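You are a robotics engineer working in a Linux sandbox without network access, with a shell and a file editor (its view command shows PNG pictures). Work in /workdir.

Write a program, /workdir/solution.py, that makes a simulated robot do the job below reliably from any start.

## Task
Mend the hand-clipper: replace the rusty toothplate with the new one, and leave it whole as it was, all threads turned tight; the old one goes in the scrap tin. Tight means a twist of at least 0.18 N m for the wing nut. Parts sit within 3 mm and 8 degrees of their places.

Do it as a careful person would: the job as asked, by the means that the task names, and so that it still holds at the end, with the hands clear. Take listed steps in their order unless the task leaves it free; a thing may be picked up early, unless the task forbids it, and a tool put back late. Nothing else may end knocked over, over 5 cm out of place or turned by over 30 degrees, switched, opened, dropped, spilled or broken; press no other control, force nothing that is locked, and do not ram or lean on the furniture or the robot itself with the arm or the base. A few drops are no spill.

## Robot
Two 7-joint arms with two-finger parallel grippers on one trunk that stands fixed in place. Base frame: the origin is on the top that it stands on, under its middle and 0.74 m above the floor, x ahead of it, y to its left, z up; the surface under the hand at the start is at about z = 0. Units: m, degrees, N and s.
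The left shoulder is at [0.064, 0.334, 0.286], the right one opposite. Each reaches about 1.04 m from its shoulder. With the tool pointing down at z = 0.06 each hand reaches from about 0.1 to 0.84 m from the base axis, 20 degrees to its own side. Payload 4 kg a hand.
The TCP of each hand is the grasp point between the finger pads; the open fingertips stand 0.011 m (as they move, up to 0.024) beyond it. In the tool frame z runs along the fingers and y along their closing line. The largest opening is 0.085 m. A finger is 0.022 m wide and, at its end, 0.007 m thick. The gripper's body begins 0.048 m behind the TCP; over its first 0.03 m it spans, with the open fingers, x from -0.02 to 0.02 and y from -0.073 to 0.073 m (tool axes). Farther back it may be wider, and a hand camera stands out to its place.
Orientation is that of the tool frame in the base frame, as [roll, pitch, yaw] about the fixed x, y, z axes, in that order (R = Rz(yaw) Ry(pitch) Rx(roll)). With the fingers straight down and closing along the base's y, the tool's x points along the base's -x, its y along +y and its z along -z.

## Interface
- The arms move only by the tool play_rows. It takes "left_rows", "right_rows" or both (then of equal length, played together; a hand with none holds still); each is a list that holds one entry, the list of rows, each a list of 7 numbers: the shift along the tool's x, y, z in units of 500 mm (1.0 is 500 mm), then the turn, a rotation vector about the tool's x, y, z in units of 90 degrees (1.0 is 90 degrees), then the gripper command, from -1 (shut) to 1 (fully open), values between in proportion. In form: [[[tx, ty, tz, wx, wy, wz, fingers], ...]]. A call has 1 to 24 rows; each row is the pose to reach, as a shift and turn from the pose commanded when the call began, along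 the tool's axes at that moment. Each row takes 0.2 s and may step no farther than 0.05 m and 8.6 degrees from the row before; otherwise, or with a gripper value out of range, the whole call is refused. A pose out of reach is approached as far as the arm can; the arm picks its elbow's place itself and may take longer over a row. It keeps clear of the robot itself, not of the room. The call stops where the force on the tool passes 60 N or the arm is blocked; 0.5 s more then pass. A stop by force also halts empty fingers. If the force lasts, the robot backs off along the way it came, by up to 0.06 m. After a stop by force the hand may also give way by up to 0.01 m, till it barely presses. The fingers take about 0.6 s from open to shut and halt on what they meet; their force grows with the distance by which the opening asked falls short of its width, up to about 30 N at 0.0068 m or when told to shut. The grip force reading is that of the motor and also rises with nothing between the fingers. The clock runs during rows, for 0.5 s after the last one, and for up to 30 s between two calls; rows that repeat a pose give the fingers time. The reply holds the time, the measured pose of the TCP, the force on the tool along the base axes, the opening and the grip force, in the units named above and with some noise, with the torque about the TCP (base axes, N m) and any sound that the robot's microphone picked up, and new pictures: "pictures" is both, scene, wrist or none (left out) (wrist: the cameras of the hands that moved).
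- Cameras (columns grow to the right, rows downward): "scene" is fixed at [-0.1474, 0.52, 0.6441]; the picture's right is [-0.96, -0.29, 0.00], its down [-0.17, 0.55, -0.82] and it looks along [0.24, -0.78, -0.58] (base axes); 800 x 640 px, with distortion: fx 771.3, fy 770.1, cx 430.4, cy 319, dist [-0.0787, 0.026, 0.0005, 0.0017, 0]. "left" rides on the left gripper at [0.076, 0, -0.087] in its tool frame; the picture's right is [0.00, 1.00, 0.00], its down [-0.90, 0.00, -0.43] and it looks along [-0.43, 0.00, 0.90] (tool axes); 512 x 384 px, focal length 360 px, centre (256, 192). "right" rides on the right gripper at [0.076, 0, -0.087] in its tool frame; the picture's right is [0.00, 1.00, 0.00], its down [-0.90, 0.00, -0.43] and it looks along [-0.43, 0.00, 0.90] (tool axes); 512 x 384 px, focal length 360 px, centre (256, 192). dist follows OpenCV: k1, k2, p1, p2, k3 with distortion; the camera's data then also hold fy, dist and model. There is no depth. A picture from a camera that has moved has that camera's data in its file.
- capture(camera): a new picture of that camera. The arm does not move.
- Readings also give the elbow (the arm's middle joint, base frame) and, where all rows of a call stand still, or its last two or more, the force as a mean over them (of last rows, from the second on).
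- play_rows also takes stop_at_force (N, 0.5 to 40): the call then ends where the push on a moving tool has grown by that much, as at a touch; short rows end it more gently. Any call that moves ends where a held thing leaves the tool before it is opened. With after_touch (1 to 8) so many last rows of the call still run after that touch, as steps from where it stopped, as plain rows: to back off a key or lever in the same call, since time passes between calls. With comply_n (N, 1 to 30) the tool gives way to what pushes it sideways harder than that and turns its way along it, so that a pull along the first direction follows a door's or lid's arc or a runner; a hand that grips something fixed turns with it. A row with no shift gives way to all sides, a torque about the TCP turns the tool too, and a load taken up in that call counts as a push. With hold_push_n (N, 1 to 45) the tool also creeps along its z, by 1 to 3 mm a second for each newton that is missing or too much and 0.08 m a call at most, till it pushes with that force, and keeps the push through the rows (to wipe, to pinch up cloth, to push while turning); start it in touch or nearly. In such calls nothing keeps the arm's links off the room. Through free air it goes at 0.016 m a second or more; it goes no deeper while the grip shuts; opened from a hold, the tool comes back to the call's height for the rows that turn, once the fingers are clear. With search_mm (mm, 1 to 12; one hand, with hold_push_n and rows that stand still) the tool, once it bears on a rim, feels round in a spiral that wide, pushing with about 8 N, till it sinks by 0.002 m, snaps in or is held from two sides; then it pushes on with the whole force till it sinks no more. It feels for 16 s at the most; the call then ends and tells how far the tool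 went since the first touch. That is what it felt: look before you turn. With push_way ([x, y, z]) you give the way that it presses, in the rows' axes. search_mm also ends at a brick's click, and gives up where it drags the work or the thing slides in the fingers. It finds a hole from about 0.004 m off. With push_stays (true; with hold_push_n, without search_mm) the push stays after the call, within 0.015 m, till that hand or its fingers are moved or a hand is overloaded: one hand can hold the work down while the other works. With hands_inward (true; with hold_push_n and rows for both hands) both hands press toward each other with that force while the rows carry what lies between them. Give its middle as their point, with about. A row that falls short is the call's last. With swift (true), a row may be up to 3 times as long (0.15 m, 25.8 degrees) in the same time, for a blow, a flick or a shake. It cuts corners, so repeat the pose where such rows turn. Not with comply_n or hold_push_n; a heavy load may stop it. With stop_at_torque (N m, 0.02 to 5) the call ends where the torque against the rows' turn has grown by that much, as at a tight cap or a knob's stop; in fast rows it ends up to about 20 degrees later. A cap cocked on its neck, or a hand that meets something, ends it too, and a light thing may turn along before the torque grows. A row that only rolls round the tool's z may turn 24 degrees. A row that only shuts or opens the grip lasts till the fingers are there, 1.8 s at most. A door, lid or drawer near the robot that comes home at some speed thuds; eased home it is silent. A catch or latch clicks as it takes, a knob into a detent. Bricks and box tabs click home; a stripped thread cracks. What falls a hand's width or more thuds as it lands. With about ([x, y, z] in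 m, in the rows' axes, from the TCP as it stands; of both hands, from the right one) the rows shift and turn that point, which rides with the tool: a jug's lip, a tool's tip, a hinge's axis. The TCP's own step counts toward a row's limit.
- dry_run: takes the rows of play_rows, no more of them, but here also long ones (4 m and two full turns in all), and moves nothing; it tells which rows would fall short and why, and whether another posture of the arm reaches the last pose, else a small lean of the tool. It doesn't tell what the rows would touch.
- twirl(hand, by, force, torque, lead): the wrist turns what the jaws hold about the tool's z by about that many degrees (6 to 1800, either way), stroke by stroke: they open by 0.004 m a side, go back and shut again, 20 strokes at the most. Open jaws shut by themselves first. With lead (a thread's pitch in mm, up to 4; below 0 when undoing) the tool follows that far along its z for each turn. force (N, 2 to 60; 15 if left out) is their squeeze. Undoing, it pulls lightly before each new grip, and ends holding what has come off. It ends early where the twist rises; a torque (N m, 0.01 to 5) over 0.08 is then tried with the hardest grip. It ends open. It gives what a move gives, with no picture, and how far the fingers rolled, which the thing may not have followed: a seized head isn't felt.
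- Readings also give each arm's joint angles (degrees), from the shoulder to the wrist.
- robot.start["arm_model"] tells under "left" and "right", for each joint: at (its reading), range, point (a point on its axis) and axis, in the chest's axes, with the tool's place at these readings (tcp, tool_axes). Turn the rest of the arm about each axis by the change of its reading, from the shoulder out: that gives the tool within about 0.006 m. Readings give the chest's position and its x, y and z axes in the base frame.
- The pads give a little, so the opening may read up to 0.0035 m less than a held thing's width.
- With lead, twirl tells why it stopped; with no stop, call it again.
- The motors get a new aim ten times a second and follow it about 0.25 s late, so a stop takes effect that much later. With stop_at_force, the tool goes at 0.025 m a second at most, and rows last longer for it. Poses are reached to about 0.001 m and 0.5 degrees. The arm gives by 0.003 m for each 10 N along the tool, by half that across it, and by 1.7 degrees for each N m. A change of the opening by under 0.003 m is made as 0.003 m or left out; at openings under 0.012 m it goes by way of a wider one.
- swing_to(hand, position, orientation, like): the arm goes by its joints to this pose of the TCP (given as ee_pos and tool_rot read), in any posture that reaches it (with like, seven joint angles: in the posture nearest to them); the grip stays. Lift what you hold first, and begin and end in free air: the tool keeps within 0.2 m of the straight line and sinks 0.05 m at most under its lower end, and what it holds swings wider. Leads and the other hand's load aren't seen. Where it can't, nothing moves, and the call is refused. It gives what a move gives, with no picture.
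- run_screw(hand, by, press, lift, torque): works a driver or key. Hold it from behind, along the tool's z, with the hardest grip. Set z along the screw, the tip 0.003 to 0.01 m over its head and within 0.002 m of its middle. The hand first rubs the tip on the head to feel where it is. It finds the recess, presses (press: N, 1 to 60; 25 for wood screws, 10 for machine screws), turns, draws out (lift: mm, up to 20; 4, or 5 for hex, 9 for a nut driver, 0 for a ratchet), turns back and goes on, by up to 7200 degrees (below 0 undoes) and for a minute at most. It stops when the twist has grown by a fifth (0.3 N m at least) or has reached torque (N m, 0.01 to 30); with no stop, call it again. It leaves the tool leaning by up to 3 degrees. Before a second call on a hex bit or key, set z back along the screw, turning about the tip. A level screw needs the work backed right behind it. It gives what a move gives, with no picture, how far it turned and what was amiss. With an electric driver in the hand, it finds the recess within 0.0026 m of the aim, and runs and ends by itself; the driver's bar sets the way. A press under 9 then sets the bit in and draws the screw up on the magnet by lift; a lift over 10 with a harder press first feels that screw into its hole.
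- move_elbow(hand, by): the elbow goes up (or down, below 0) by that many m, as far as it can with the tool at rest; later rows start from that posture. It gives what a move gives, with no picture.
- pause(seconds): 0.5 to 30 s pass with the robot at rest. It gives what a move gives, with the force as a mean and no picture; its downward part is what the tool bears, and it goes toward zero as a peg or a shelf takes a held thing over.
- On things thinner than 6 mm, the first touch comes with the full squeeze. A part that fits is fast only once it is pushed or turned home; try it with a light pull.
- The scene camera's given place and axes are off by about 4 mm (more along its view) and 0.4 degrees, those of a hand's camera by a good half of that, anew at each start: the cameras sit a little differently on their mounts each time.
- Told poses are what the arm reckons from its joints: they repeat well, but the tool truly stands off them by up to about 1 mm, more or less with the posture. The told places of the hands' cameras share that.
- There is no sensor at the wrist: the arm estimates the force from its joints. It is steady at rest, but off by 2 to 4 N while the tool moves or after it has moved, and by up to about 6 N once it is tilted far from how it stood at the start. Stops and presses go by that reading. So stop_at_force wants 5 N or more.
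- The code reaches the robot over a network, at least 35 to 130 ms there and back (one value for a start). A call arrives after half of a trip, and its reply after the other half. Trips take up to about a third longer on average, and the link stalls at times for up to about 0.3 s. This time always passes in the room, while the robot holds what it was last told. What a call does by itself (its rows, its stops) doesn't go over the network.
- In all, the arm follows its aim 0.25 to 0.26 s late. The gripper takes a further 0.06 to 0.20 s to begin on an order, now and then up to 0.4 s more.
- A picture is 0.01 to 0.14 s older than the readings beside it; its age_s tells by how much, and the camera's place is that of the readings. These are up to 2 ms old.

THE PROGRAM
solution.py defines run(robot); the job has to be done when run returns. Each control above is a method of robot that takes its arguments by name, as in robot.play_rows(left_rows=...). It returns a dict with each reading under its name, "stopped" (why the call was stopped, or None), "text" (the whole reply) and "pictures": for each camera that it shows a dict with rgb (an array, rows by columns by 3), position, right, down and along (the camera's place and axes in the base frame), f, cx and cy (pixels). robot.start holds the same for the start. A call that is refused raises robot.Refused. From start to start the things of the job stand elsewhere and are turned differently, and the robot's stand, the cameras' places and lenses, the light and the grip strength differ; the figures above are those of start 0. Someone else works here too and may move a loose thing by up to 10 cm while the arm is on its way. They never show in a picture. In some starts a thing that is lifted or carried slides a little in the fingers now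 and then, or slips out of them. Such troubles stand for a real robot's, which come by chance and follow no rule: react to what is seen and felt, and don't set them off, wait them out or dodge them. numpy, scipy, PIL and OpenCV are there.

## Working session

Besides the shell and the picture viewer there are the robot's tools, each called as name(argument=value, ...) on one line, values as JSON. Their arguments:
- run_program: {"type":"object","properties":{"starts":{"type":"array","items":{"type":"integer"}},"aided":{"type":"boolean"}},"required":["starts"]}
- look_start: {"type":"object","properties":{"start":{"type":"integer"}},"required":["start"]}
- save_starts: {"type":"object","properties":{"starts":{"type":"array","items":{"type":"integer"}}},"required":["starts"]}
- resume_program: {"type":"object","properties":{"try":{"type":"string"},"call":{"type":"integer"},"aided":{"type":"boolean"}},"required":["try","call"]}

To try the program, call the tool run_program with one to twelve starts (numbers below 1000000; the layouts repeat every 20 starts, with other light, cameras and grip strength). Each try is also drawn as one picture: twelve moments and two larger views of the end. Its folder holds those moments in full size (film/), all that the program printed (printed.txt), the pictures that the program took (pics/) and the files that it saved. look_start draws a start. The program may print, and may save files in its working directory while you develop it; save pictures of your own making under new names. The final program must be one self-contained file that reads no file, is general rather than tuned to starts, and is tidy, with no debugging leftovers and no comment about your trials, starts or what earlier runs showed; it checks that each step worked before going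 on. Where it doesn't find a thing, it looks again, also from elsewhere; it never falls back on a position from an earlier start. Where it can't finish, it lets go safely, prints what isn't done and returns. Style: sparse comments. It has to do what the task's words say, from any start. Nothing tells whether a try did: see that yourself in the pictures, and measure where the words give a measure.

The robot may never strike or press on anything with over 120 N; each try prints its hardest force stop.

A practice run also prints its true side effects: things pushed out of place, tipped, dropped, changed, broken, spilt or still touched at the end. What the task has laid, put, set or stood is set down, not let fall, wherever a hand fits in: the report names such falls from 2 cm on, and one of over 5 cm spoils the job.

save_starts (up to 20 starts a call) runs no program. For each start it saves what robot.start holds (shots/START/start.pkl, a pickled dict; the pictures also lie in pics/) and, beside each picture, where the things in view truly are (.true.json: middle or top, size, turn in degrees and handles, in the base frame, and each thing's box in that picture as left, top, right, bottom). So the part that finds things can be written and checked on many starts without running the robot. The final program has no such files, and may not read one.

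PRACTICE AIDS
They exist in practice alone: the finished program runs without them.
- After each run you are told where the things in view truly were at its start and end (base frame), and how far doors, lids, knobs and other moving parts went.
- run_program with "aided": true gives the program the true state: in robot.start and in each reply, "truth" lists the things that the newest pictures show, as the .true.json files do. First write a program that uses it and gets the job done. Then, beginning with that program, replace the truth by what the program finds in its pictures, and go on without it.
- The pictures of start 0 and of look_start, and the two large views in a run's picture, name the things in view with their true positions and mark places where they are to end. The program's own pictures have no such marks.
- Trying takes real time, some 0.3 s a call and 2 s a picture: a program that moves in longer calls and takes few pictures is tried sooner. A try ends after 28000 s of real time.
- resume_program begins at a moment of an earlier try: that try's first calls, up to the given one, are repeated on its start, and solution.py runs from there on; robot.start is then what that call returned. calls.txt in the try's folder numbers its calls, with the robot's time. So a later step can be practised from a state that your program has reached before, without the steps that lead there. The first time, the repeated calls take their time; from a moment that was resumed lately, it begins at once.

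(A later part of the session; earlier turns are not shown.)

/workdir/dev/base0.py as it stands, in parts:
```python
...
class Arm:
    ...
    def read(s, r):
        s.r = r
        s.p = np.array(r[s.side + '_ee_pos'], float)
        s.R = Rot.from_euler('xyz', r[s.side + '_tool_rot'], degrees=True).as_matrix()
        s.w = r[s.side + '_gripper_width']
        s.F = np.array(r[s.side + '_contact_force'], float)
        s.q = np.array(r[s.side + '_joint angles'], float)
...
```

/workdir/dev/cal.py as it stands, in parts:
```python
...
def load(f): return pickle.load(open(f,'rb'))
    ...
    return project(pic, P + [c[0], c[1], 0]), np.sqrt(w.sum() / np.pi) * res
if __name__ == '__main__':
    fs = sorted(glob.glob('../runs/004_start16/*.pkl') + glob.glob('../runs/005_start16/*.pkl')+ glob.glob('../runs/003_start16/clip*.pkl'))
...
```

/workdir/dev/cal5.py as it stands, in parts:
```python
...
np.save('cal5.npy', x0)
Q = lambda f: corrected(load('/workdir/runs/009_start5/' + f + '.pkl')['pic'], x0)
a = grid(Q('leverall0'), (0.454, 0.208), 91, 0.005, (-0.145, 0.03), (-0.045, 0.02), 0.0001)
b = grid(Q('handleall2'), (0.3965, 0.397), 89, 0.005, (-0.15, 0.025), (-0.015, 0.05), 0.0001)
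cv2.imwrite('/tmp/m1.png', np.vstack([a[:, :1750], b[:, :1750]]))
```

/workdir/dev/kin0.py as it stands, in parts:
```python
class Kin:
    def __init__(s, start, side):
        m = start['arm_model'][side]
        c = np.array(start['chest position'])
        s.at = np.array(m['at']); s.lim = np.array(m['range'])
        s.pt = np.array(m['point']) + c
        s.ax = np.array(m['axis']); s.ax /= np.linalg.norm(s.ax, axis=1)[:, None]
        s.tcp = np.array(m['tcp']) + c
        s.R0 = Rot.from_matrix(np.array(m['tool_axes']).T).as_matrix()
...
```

View /tmp/m1.png

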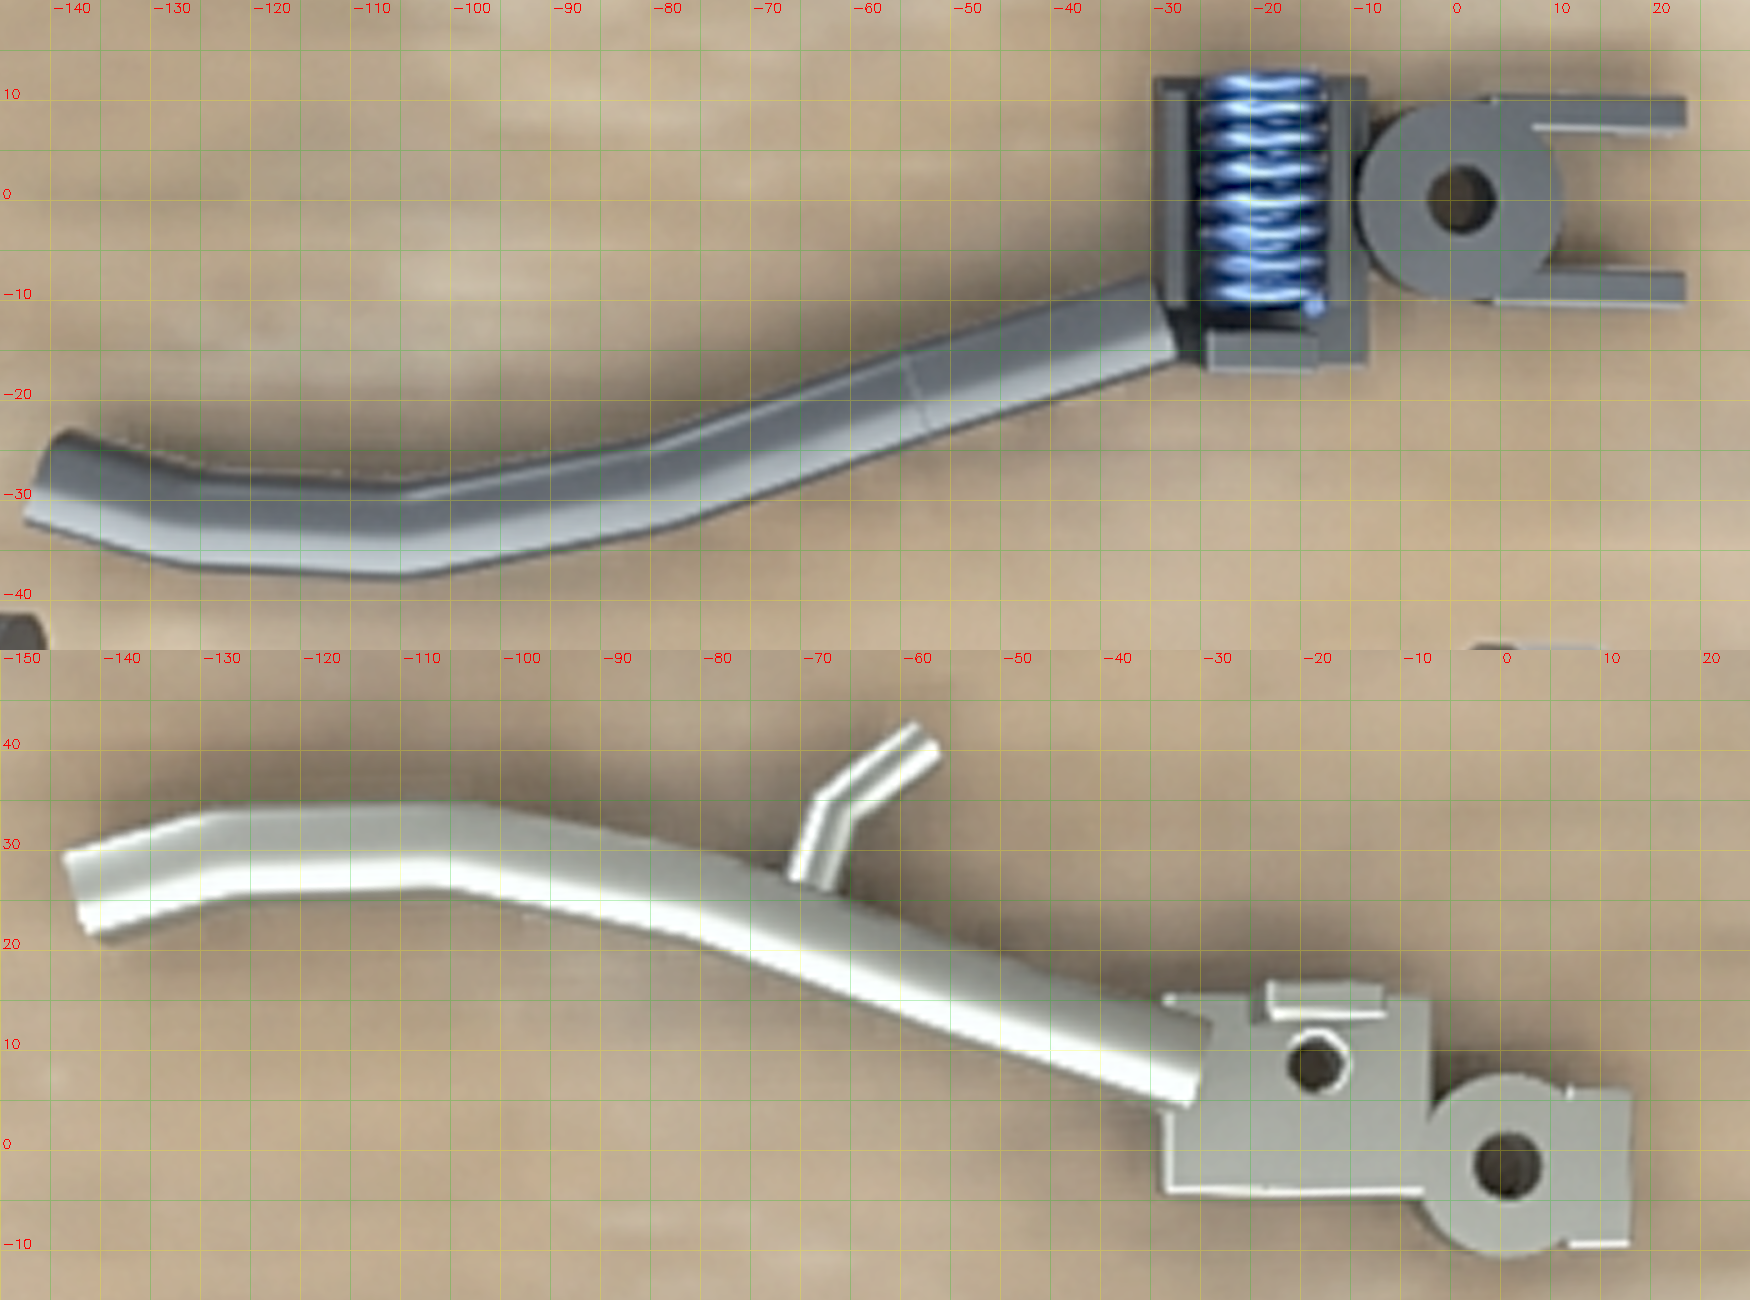

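```bash
cd /workdir/src; cat > a_geometry.py <<'EOF'
"""Mend the hand-clipper. Lengths are in mm and angles in degrees, except at the robot's interface."""
import cv2
import numpy as np
from scipy import ndimage
from scipy.spatial import ConvexHull
from scipy.spatial.transform import Rotation

UP = np.array([0.0, 0.0, 1.0])
inv = np.linalg.inv
norm = np.linalg.norm


def unit(v):
    return v / np.maximum(norm(v, axis=-1, keepdims=True), 1e-9)


def wrap(angle):
    return (angle + 180) % 360 - 180


def turn(vector):
    return Rotation.from_rotvec(vector, degrees=True).as_matrix()


def rotvec(R):
    return Rotation.from_matrix(R[:3, :3]).as_rotvec(degrees=True)


def pose(p=(0, 0, 0), R=np.eye(3)):
    T = np.eye(4)
    T[:3, :3], T[:3, 3] = R[:3, :3], p
    return T


def flat(x, y, z=0.0, yaw=0.0):
    return pose((x, y, z), turn(UP * yaw))


def raised(T, dz):
    return flat(0, 0, dz) @ T


def apply(T, points):
    return np.asarray(points, float) @ T[:3, :3].T + T[:3, 3]


def yaw_of(T):
    return np.degrees(np.arctan2(T[1, 0] - T[0, 1], T[0, 0] + T[1, 1]))


def angle(a, b):
    return np.degrees(np.arctan2(norm(np.cross(a, b)), np.dot(a, b)))


def align(a, b):
    """The least turn that takes direction a to b."""
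    axis = np.cross(a, b)
    if norm(axis) < 1e-6:
        axis = np.cross(a, np.eye(3)[np.argmin(np.abs(a))])
    return turn(unit(axis) * angle(a, b))


def box(x0, x1, y0, y1, z0, z1):
    return np.array([(x, y, z) for x in (x0, x1) for y in (y0, y1) for z in (z0, z1)], float)


def circle(x, y, z, r, n=24):
    a = np.arange(n) * 2 * np.pi / n
    return np.c_[x + r * np.cos(a), y + r * np.sin(a), np.full(n, z)]


def cylinder(x, y, r, z0, z1, n=24):
    return np.vstack([circle(x, y, z0, r, n), circle(x, y, z1, r, n)])


def rod(nodes, z, r, tall=None):
    nodes, solids = np.array([(x, y, z) for x, y in nodes], float), []
    ring = circle(0, 0, 0, 1, 12)
    for a, b in zip(nodes, nodes[1:]):
        section = np.outer(ring[:, 0], unit(np.cross(b - a, UP))) * r + np.outer(ring[:, 1], UP) * (tall or r)
        solids.append(np.vstack([a + section, b + section]))
    return solids


def pair(solid, axis=0):
    return [solid, solid * np.where(np.arange(3) == axis, -1, 1)]


class Shape:
    """Convex solids, and marks: outlines of holes or print, anticlockwise as seen from outside."""

    def __init__(self, solids, marks=(), step=1.5):
        self.solids = [np.asarray(s, float) for s in solids]
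        hulls = [ConvexHull(s) for s in self.solids]
        faces = [np.unique(h.equations.round(5), axis=0) for h in hulls]
        self.planes = np.vstack(faces)
        self.first = np.cumsum([0] + [len(f) for f in faces[:-1]])
        self.corners = np.vstack(self.solids)
        self.low, self.high = self.corners.min(0), self.corners.max(0)
        self.middle = (self.low + self.high) / 2
        self.radius = norm(self.corners - self.middle, axis=1).max()
        self.vertices = np.vstack([self.corners, *marks])
        edges, start = [], 0
        for k, hull in enumerate(hulls):
            normals = hull.equations[:, :3]
            for i, others in enumerate(hull.neighbors):
                for corner, j in enumerate(others):
                    if i < j and normals[i] @ normals[j] < 0.9999:
                        edges.append([*(start + np.delete(hull.simplices[i], corner)), k, *normals[i], *normals[j]])
            start += len(hull.points)
        for mark in marks:
            normal = unit(np.cross(mark[1] - mark[0], mark[2] - mark[1]))
            edges += [[start + i, start + (i + 1) % len(mark), -1, *normal, *normal] for i in range(len(mark))]
            start += len(mark)
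        edges = np.array(edges)
        ends = edges[:, :2].astype(int)
        spans = self.vertices[ends[:, 1]] - self.vertices[ends[:, 0]]
        counts = np.maximum(np.round(norm(spans, axis=1) / step), 1).astype(int)
        which = np.repeat(np.arange(len(edges)), counts)
        share = np.concatenate([(np.arange(c) + 0.5) / c for c in counts])
        points = self.vertices[ends[which, 0]] + spans[which] * share[:, None]
        n1, n2, owner = edges[which, 3:6], edges[which, 6:9], edges[which, 2]
        keep = owner < 0
        keep |= np.all([self.depth(points + 0.3 * (a - b * ((a * b).sum(1) < 0.8)[:, None] * -1) - 0.35 * b * ((a * b).sum(1) < 0.8)[:, None] - 0.3 * b * ((a * b).sum(1) < 0.8)[:, None]) < 0
                        for a, b in ((n1, n2), (n2, n1))], axis=0)
        self.points, self.tangents, self.n1, self.n2 = points[keep], unit(spans[which])[keep], n1[keep], n2[keep]
        self.marked = owner[keep] < 0
        self.sharp = self.marked | ((self.n1 * self.n2).sum(1) < 0.6)
        self.length = (norm(spans, axis=1) / counts)[which][keep]
        self.ends, self.share = ends[which][keep], share[keep]

    def depth(self, points):
        """How far inside each point lies; below 0 it is at least that far outside."""
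        gaps = points @ self.planes[:, :3].T + self.planes[:, 3]
        return -np.maximum.reduceat(gaps, self.first, axis=1).min(1)

    def hides(self, points, eye, margin):
        a = points @ self.planes[:, :3].T + self.planes[:, 3] - margin
        slope = self.planes[:, :3] @ eye + self.planes[:, 3] - margin - a
        t = -a / np.where(np.abs(slope) < 1e-9, 1e-9, slope)
        enter = np.maximum.reduceat(np.where(slope < 0, t, 0), self.first, axis=1)
        leave = np.minimum.reduceat(np.where(slope < 0, 1, t), self.first, axis=1)
        return (np.maximum(enter, 0) < np.minimum(leave, 1)).any(1)

    def outline(self, eye, pool=slice(None)):
        """Indices of the edge points that are seen from eye."""
        index = np.arange(len(self.points))[pool]
        sight = unit(eye - self.points[index])
        a, b = (sight * self.n1[index]).sum(1), (sight * self.n2[index]).sum(1)
        index = index[np.where(self.marked[index], a > 0.25, (a * b < 0) | (self.sharp[index] & (a > 0.12) & (b > 0.12)))]
        return index[~self.hides(self.points[index], eye, -0.25)]
EOF
python - <<'EOF'
import re
s=open('/workdir/src/a_geometry.py').read()
a=s.index("        keep = owner < 0\n"); b=s.index("        self.points, self.tangents")
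s=s[:a]+"""        sharp = (n1 * n2).sum(1) < 0.6
        inward = np.where(sharp, -0.1, 0)[:, None]
        keep = (owner < 0) | ((self.depth(points + 0.3 * n1 + inward * n2) < 0) & (self.depth(points + 0.3 * n2 + inward * n1) < 0))
"""+s[b:]
s=s.replace("self.sharp = self.marked | ((self.n1 * self.n2).sum(1) < 0.6)","self.sharp = sharp[keep]")
open('/workdir/src/a_geometry.py','w').write(s)
EOF
cat > ../dev/models_p.py <<'EOF'
def bore(x, y, r, z0, z1):
    return [circle(x, y, z1, r, 16), circle(x, y, z0, r, 16)[::-1]]
def sbox(w, y0, y1, z0, z1): return box(-w, w, y0, y1, z0, z1)
def m_base():
    sx, r = 46, P(3.7)
    cx, cy, cz, cr = P(34), P(-12), P(41), P(3.5)
    bw = P(22.5); zt = 35
    return ([sbox(P(54), P(-140), P(46), 0, 30), sbox(bw, P(-27), P(23), 30, zt), sbox(bw, 23, P(33), 30, P(33.5)),
             *pair(box(P(22.5), P(43), P(-25), P(1), 30, P(40))),
             box(P(25), P(43), P(-106), P(-94), 30, P(41.5)), box(P(-41), P(-23), P(-106), P(-94), 30, P(35)),
             cylinder(0, 0, P(2.9), 35, P(77), 12), *pair(cylinder(P(14), P(18), 1.8, 35, P(41), 8)), cylinder(P(-10), P(-20), 1.8, 35, P(41), 8)],
            [circle(x, y, 30.3, r, 16) for x in (-sx, sx) for y in (38, -132)] + [circle(x, cy, cz, cr, 16) for x in (-cx, cx)])
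def m_plate():
    z = P(38.5); hx, hy, r = P(14), P(18), P(2.9); w = P(20.8)
    return ([sbox(w, P(10), P(25.3), 35, z), sbox(w, 25.3, P(34), 35, P(37.5)), sbox(P(6), P(13), P(23), z, P(50))],
            bore(hx, hy, r, 35, z) + bore(-hx, hy, r, 35, z))
def m_handle():
    z = P(41)
    return ([cylinder(0, 0, P(9), 35, z), sbox(P(7.7), 4.5, P(12.3), P(39), z), box(P(-17), P(2.7), P(-34), P(-8), 35, z),
             box(P(-17.5), P(-14), P(-25.5), P(-14.5), z, P(52)),
             *rod([(P(-10.3), -31), (P(-18), -54.5), (P(-27), -80), (P(-32), P(-106)), (P(-31), P(-128)), (P(-27), P(-143))], P(40), P(4.5), P(5)),
             *rod([(-26, P(-69.5)), (P(-35.5), P(-67.3)), (P(-43), P(-58))], P(40), P(2.3))],
            bore(0, 0, P(3.4), 35, z) + bore(P(-10), P(-20), P(2.9), 35, z))
def m_lever():
    z = P(47.5); f = P(44.5); lx0, lx1, lz = P(-10.5), P(10.5), P(48.5)
    return ([cylinder(0, 0, P(10), 41.5, z), *pair(box(P(7), P(10.4), 3, P(22.4), P(42), z)), box(P(-12.3), P(16.5), P(-30.5), P(-9.3), 41.5, f),
             box(lx0, lx1, P(-13.5), P(-11.5), f, lz), box(lx0, lx1, P(-29.5), P(-27.5), f, lz), box(P(13.5), P(17), P(-26), P(-15), f, P(52)),
             *rod([(P(12), -30), (P(19.3), -54.5), (P(28), -80), (P(33), P(-106)), (P(32), P(-128)), (P(27.5), P(-142.5))], P(46.5), P(4.5), P(5))],
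            bore(0, 0, P(3.4), 41.5, z))
def m_spring():
    h, r = P(12), P(6)
    return [cylinder(0, 0, r, -h, h, 16)[:, ::-1] + (0, -20.5, 50.5)], []
def m_cover():
    w, y0, y1, z = P(21.5), P(-29.5), P(27.5), P(58)
    t = P(7.2); ty = P(15); i = P(18.5)
    return ([sbox(w, y0, y1, z, 62), *pair(box(i, w, y0, y1, 40, z)), sbox(i, 24.5, y1, 40, z)],
            bore(0, 0, P(3.6), z, 62) + [np.array([(-t, ty, 62), (t, ty, 62), (0, P(24.5), 62)])])
def m_washer():
    z = P(70)
    return [cylinder(0, 0, P(10), 62, z)], bore(0, 0, P(3.5), 62, z)
def m_nut():
    z = P(80); t = P(1.7)
    wing = [(6, P(72)), (P(14), P(77)), (P(17), P(85)), (P(16), P(89)), (P(10), P(88)), (P(4.7), z)]
    return [cylinder(0, 0, P(7), 70, z), *pair(np.array([(x, y, h) for x, h in wing for y in (-t, t)]))], bore(0, 0, P(3), 70, z)
EOF
cat > b_vision.py <<'EOF'


def finger_reach(width):
    """How far the fingertips stand beyond the TCP."""
    return np.sqrt(57.15 ** 2 - (width / 2 - 5.5) ** 2) - 32.5


def hand_solids(width):
    h, tip = width / 2, finger_reach(width)
    pad = box(-11, 11, h, h + 7.5, tip - 38, tip)
    finger = np.array([(x, h + y, tip + z) for x in (-13.5, 13.5) for y, z in ((6, -18), (12, -19), (32, -50), (24, -58), (2, -46))])
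    link = np.array([(x, y, z) for x in (-19.5, 19.5) for y, z in ((h + 1, tip - 40), (h + 12, tip - 40), (6, -68), (20, -74))])
    strut = np.array([(x, y, z) for x in (-14, 14) for y, z in ((h + 20, tip - 48), (h + 32, tip - 48), (h + 32, -75), (28, -75))])
    return [s for solid in (pad, finger, link, strut) for s in pair(solid, 1)]


HANDS = {}


def hand_shape(width):
    width = round(width)
    if width not in HANDS:
        HANDS[width] = Shape(hand_solids(width), step=5)
    return HANDS[width]


class Picture:
    def __init__(self, data, tool=None, width=None):
        axes = np.stack([data['right'], data['down'], data['along']], 1)
        self.told = pose(np.array(data['position']) * 1000, Rotation.from_matrix(axes).as_matrix())
        self.place(np.eye(4))
        self.focal = np.array([data['f'], data.get('fy', data['f'])], float)
        self.centre = np.array([data['cx'], data['cy']], float)
        self.dist = np.array(data['dist'], float) if data.get('dist') is not None else np.zeros(5)
        self.rgb = np.asarray(data['rgb'])
        self.size = np.array(self.rgb.shape[1::-1])
        r, g, b = cv2.split(cv2.GaussianBlur(self.rgb.astype(np.float32), (0, 0), 0.7))
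        light = (r + g + b) / 3 + 20
        self.features = cv2.merge([13 * np.sqrt(light), 130 * (r - b) / light, 130 * (r + b - 2 * g) / light * 0.7])
        self.tool, self.width = tool, width

    def place(self, mount):
        self.camera = self.told @ mount
        self.eye, self.view = self.camera[:3, 3], inv(self.camera)

    def project(self, points):
        local = apply(self.view, points)
        xy = local[..., :2] / np.maximum(local[..., 2:], 1)
        if self.dist.any():
            k1, k2, p1, p2, k3 = self.dist[:5]
            x, y = xy[..., 0], xy[..., 1]
            r2 = np.minimum(x * x + y * y, 1.2)
            gain = 1 + r2 * (k1 + r2 * (k2 + r2 * k3))
            xy = np.stack([x * gain + 2 * p1 * x * y + p2 * (r2 + 2 * x * x), y * gain + p1 * (r2 + 2 * y * y) + 2 * p2 * x * y], -1)
        return xy * self.focal + self.centre

    def ground(self, pixels, z):
        """Where the rays through these pixels meet the height z."""
        K = np.array([[self.focal[0], 0, self.centre[0]], [0, self.focal[1], self.centre[1]], [0, 0, 1]])
        xy = cv2.undistortPoints(np.reshape(pixels, (-1, 1, 2)).astype(float), K, self.dist)[:, 0]
        rays = np.c_[xy, np.ones(len(xy))] @ self.camera[:3, :3].T
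        return (self.eye + rays * (z - self.eye[2]) / np.minimum(rays[:, 2:], -1e-3)).reshape(*np.shape(pixels)[:-1], 3)

    def inside(self, pixels, border=3):
        return ((pixels >= border) & (pixels < self.size - border)).all(-1)

    def sample(self, image, pixels):
        pixels = pixels.astype(np.float32)
        return cv2.remap(image, pixels[..., 0], pixels[..., 1], cv2.INTER_LINEAR, borderMode=cv2.BORDER_REPLICATE)

    def edges(self, shape, T, others=(), pool=slice(None)):
        """The shape's visible edge points: their indices, places, pixels and normals in the picture."""
        index = shape.outline(apply(inv(T), self.eye), pool)
        points = apply(T, shape.points[index])
        pixels = self.project(points)
        along = self.project(points + shape.tangents[index] @ T[:3, :3].T) - pixels
        seen = self.inside(pixels) & (norm(along, axis=1) * norm(points - self.eye, axis=1) > 0.3 * self.focal[0])
        screens = [(s, S, -0.25) for s, S in others]
        if self.tool is not None:
            screens.append((hand_shape(self.width), self.tool, 1.0))
        for screen, S, margin in screens:
            S = inv(S)
            seen[seen] = ~screen.hides(apply(S, points[seen]), apply(S, self.eye), margin)
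        along = unit(along[seen])
        return index[seen], points[seen], pixels[seen], np.c_[-along[:, 1], along[:, 0]]

    def match(self, pixels, normals, reach):
        """For each edge point the offset to the likeliest edge in the picture, and that edge's quality."""
        n = int(np.ceil(2 * reach + 2)) * 2
        steps = np.arange(-n, n + 1) / 2
        line = pixels[:, None] + steps[None, :, None] * normals[:, None]
        side = np.c_[normals[:, 1], -normals[:, 0]][:, None] * 1.2
        left, mid, right = (self.sample(self.features, line + k * side) for k in (-1, 0, 1))
        profile = (left + mid + right) / 3
        across = norm(profile[:, 2:] - profile[:, :-2], axis=2)
        lengthwise = norm(left - right, axis=2)[:, 1:-1] / 2.4
        quality = across ** 2 / (across ** 2 + 2 * lengthwise ** 2 + 6.0 ** 2)
        a, b, c = across[:, :-2], across[:, 1:-1], across[:, 2:]
        merit = np.where((b >= a) & (b > c), quality[:, 1:-1] * b ** 0.3, 0) * np.exp(-0.5 * (steps[2:-2] / reach) ** 2)
        rows, k = np.arange(len(pixels)), merit.argmax(1)
        a, b, c = a[rows, k], b[rows, k], c[rows, k]
        offsets = steps[2:-2][k] + np.clip(0.25 * (a - c) / np.minimum(a - 2 * b + c, -1e-6), -0.25, 0.25)
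        return offsets, quality[:, 1:-1][rows, k] * (merit[rows, k] > 0)

    def jacobian(self, points, normals, pivot):
        """Pixels along the normals for each mm and degree that the points move about the pivot."""
        local = apply(self.view, points)
        n = normals * self.focal
        rate = (np.c_[n, -(n * local[:, :2]).sum(1) / local[:, 2]] / local[:, 2:]) @ self.view[:3, :3]
        return np.c_[rate, np.radians(np.cross(points - pivot, rate))]


def nudge(T, step, pivot):
    return pose(pivot + step[:3], turn(step[3:])) @ pose(-pivot) @ T
EOF
cat > ../dev/lib.py <<'EOF'
import pickle, glob, sys, re, time
for f in sorted(glob.glob('/workdir/src/*.py')):
    exec(compile(open(f).read(), f, 'exec'))
CAL = {s: np.load(f'/workdir/dev/cal{s}.npy') for s in (5, 16)}
def mount_of(s): return pose(CAL[s][:3] * 1000, turn(np.degrees(CAL[s][3:])))
def old(name):
    f = glob.glob('/workdir/runs/' + name.replace('/', '*/') + '.pkl')[0]
    d = pickle.load(open(f, 'rb'))
    p = Picture(d['pic'], pose(d['p'] * 1000, d['R']), d['w'] * 1000)
    s = int(re.search(r'start(\d+)', f).group(1))
    if s in CAL: p.place(mount_of(s))
    p.name = name
    return p
def draw(pic, items, scale=3, crop=None, hand=False):
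    im = cv2.resize(pic.rgb[..., ::-1], None, fx=scale, fy=scale, interpolation=cv2.INTER_CUBIC)
    allp = []
    for k, (shape, T) in enumerate(items):
        idx, X, u, n = pic.edges(shape, T, [o for j, o in enumerate(items) if j != k])
        allp.append(u)
        for q in (u + 0.5) * scale - 0.5: cv2.circle(im, (int(round(q[0] * 16)), int(round(q[1] * 16))), 14, [(0, 0, 255), (0, 255, 0), (255, 0, 255)][k % 3], -1, cv2.LINE_AA, 4)
    if hand:
        h = hand_shape(pic.width); i = h.outline(apply(inv(pic.tool), pic.eye))
        for q in (pic.project(apply(pic.tool, h.points[i])) + 0.5) * scale: cv2.circle(im, (int(np.clip(q[0], -9, 9999)), int(np.clip(q[1], -9, 9999))), 2, (0, 255, 255), -1)
    if crop:
        u = np.vstack(allp[:1]); c = (u.min(0) + u.max(0)) / 2 if len(u) else pic.size / 2
        c = np.clip(c, np.array(crop) / 2, pic.size - np.array(crop) / 2)
        x0, y0 = ((c - np.array(crop) / 2) * scale).astype(int)
        im = im[y0:y0 + int(crop[1] * scale), x0:x0 + int(crop[0] * scale)].copy()
    cv2.putText(im, getattr(pic, 'name', ''), (3, 12), 0, 0.45, (0, 255, 255), 1)
    return im
def sheet(ims, cols, out='/tmp/m1.png'):
    h = max(i.shape[0] for i in ims); w = max(i.shape[1] for i in ims)
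    M = np.zeros((-(-len(ims) // cols) * h, cols * w, 3), np.uint8)
    for k, im in enumerate(ims): M[k // cols * h:k // cols * h + im.shape[0], k % cols * w:k % cols * w + im.shape[1]] = im
    cv2.imwrite(out, M)
EOF
cat > ../dev/refine.py <<'EOF'
from lib import *
src = open('/workdir/dev/models_p.py').read()
cnt = [0]
def rep(m): cnt[0] += 1; return f'V[{cnt[0]-1}]'
V = np.array([float(v) for v in re.findall(r'P\((-?[\d.]+)\)', src)]); V0 = V.copy()
exec(re.sub(r'P\((-?[\d.]+)\)', rep, src))
def verts(f): s, m = f(); return np.vstack([*s, *m])
def refine(f, T, names, free=(1, 1, 0, 0, 0, 1), others=lambda T: [], dims=True, its=(5, 4, 3, 2, 2, 1.5, 1.5, 1, 1, 1, 0.8, 0.8), step=1.0):
    pics = [old(n) for n in names]
    D = []; ids = []
    v0 = verts(f)
    for k in range(len(V)):
        V[k] += 0.01; d = (verts(f) - v0) / 0.01; V[k] -= 0.01
        if np.abs(d).max() > 0: D.append(d); ids.append(k)
    D = np.array(D); nd = len(ids); off = np.zeros((len(pics), 3))
    for it, reach in enumerate(its):
        sh = Shape(*f(), step=step); pivot = apply(T, sh.middle)
        N = 6 + nd + 3 * len(pics); H = np.zeros((N, N)); g = np.zeros(N); allr = []; allq = []
        for i, p in enumerate(pics):
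            Ti = pose(off[i]) @ T
            idx, X, u, n = p.edges(sh, Ti, others(Ti))
            if not len(idx): continue
            r, q = p.match(u, n, reach)
            J6 = p.jacobian(X, n, pivot)
            dX = D[:, sh.ends[idx, 0]] * (1 - sh.share[idx])[None, :, None] + D[:, sh.ends[idx, 1]] * sh.share[idx][None, :, None]
            J = np.zeros((len(idx), N)); J[:, :6] = J6; J[:, 6:6 + nd] = np.einsum('knj,nj->nk', dX @ T[:3, :3].T, J6[:, :3]); J[:, 6 + nd + 3 * i:9 + nd + 3 * i] = J6[:, :3]
            w = q * sh.length[idx] / (1 + (r / (0.6 * reach)) ** 2)
            H += J.T @ (J * w[:, None]); g += J.T @ (w * r); allr.append(r); allq.append(q)
        pr = np.r_[np.where(np.array(free) > 0, 1e-3, 1e8), np.full(nd, 2.0 if dims and it >= 3 else 1e8), np.full(3 * len(pics), 40.)]
        g -= pr * np.r_[np.zeros(6), (V - V0)[ids], off.ravel()] * np.r_[np.zeros(6), np.full(nd, float(dims and it >= 3)), np.ones(3 * len(pics))]
        s = np.linalg.solve(H + np.diag(pr), g)
        T = nudge(T, s[:6], pivot); V[ids] += s[6:6 + nd]; off += s[6 + nd:].reshape(-1, 3)
    r, q = np.concatenate(allr), np.concatenate(allq)
    print(f.__name__, T[:3, 3].round(2), rotvec(T).round(2), 'rms', np.sqrt((q * np.minimum(r * r, 4)).sum() / q.sum()).round(2), 'score', (q * np.exp(-r * r / 2)).mean().round(2), 'off', np.abs(off).max(0).round(2))
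    print('   ', ' '.join(f'{a:g}>{b:.1f}' for a, b in zip(V0[ids], V[ids])))
    sh = Shape(*f(), step=step)
    return T, sh, [(p, pose(o) @ T) for p, o in zip(pics, off)]
def save():
    it = iter(V)
    open('/workdir/dev/models_p.py', 'w').write(re.sub(r'P\((-?[\d.]+)\)', lambda m: f'P({next(it):.1f})', src))
R = lambda n, k: [f'009/{n}{i}' for i in range(k)]
if __name__ == '__main__':
    out = {}
    out['base'] = refine(m_base, flat(240.25, -164.6, 0, 0), R('base', 7) + ['007/bare'])
    out['plate'] = refine(m_plate, flat(134, -136, -35, -31) @ pose((0, -22, 0)), R('new', 5) + ['008/new_over'])
    sp = Shape(*m_spring())
    out['lever'] = refine(m_lever, flat(454, 209, -41.5, 1), R('lever', 6) + R('leverall', 3), others=lambda T: [(sp, T)])
    out['handle'] = refine(m_handle, flat(398, 397.7, -35, -1), R('handle', 6) + R('handleall', 3))
    out['cover'] = refine(m_cover, flat(350, 120, -40, 0), R('cover', 4) + ['007/cover_table'])
    out['washer'] = refine(m_washer, flat(350, 40, -62, 0), R('washer', 2) + ['007/washer_table'], free=(1, 1, 0, 0, 0, 0))
    out['nut'] = refine(m_nut, flat(351, -30, -70, -4), R('nut', 5) + ['007/washer_table'])
    pickle.dump(V, open('/tmp/V.pkl', 'wb'))
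    sheet([draw(p, [(out[k][1], T)], 2.4, (200, 170)) for k, ii in (('lever', (0, 2, 5, 3)), ('handle', (1, 0, 5, 3)), ('cover', (0, 1, 2, 3))) for p, T in [out[k][2][i] for i in ii]], 4)
    sheet([draw(p, [(out[k][1], T)], 3.2, (120, 100)) for k, ii in (('plate', range(5)), ('nut', range(5))) for p, T in [out[k][2][i] for i in ii]], 5, '/tmp/m2.png')
    sheet([draw(p, [(out['base'][1], T)], 1.8, hand=True) for p, T in [out['base'][2][i] for i in (0, 1, 2, 5)]], 2, '/tmp/m3.png')
    if 'save' in sys.argv: save()
EOF
cd ../dev; time python refine.py
```

```text
m_base [ 240.23 -164.62    0.  ] [0.   0.   0.03] rms 0.46 score 0.7 off [0.39 0.5  0.36]
    3.7>3.7 34>34.0 -12>-12.0 41>38.7 3.5>3.8 22.5>24.0 54>54.5 -140>-143.0 46>49.4 -27>-28.1 23>24.7 33>36.1 33.5>34.1 22.5>22.2 43>43.8 -25>-25.9 1>1.8 40>37.1 25>24.9 43>43.7 -106>-106.8 -94>-94.2 41.5>41.5 -41>-43.7 -23>-23.0 -106>-106.5 -94>-94.0 35>35.1 2.9>3.0 77>77.6 14>14.0 18>16.7 41>41.0 -10>-9.8 -20>-19.4 41>40.7
m_plate [ 123.31 -153.94  -35.  ] [  0.    -0.   -30.72] rms 0.61 score 0.66 off [0.22 0.47 0.17]
    38.5>37.8 14>14.0 18>17.2 2.9>2.8 20.8>21.1 10>9.5 25.3>25.4 34>34.0 37.5>37.4 6>5.7 13>13.6 23>23.6 50>49.0
m_lever [453.65 208.5  -41.5 ] [0.   0.   0.73] rms 0.6 score 0.69 off [0.48 0.35 0.16]
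    47.5>47.7 44.5>44.4 -10.5>-10.7 10.5>10.6 48.5>48.8 10>10.2 7>7.2 10.4>10.5 22.4>22.3 42>41.7 -12.3>-12.4 16.5>16.7 -30.5>-29.6 -9.3>-8.3 -13.5>-13.5 -11.5>-11.4 -29.5>-29.8 -27.5>-27.5 13.5>12.9 17>17.0 -26>-26.1 -15>-15.2 52>51.3 12>11.7 19.3>19.2 28>28.3 33>33.2 -106>-105.9 32>32.0 -128>-127.6 27.5>28.0 -142.5>-140.4 46.5>46.3 4.5>4.4 5>5.9 3.4>3.3
m_handle [398.54 397.22 -35.  ] [-0.    0.   -1.25] rms 0.63 score 0.64 off [0.53 0.31 0.29]
    41>40.9 9>9.2 7.7>8.0 12.3>12.3 39>40.8 -17>-17.0 2.7>3.0 -34>-34.2 -8>-7.8 -17.5>-17.0 -14>-13.6 -25.5>-26.0 -14.5>-15.4 52>51.5 -10.3>-9.8 -18>-17.2 -27>-26.4 -32>-31.5 -106>-105.8 -31>-30.6 -128>-127.7 -27>-26.6 -143>-141.7 40>40.5 4.5>4.4 5>5.7 -69.5>-70.3 -35.5>-35.1 -67.3>-67.4 -43>-42.4 -58>-58.2 40>40.9 2.3>2.2 3.4>3.3 -10>-10.0 -20>-19.2 2.9>2.6
m_cover [349.99 120.36 -40.  ] [-0.    0.   -0.05] rms 0.45 score 0.72 off [0.17 0.23 0.24]
    21.5>21.5 -29.5>-30.0 27.5>26.9 58>57.7 7.2>7.0 15>14.4 18.5>18.8 3.6>3.5 24.5>23.9
m_washer [350.13  40.65 -62.  ] [ 0. -0.  0.] rms 0.51 score 0.83 off [0.21 0.2  0.14]
    70>69.8 10>10.2 3.5>2.9
m_nut [350.94 -29.71 -70.  ] [-0.    0.   -4.07] rms 0.66 score 0.63 off [0.29 0.33 0.13]
    80>78.9 1.7>2.0 72>71.7 14>13.9 77>76.5 17>16.2 85>84.9 16>15.6 89>88.7 10>9.8 88>87.8 4.7>5.7 7>7.2 3>3.1
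real	0m5.017s
user	0m7.190s
sys	0m0.456s
```

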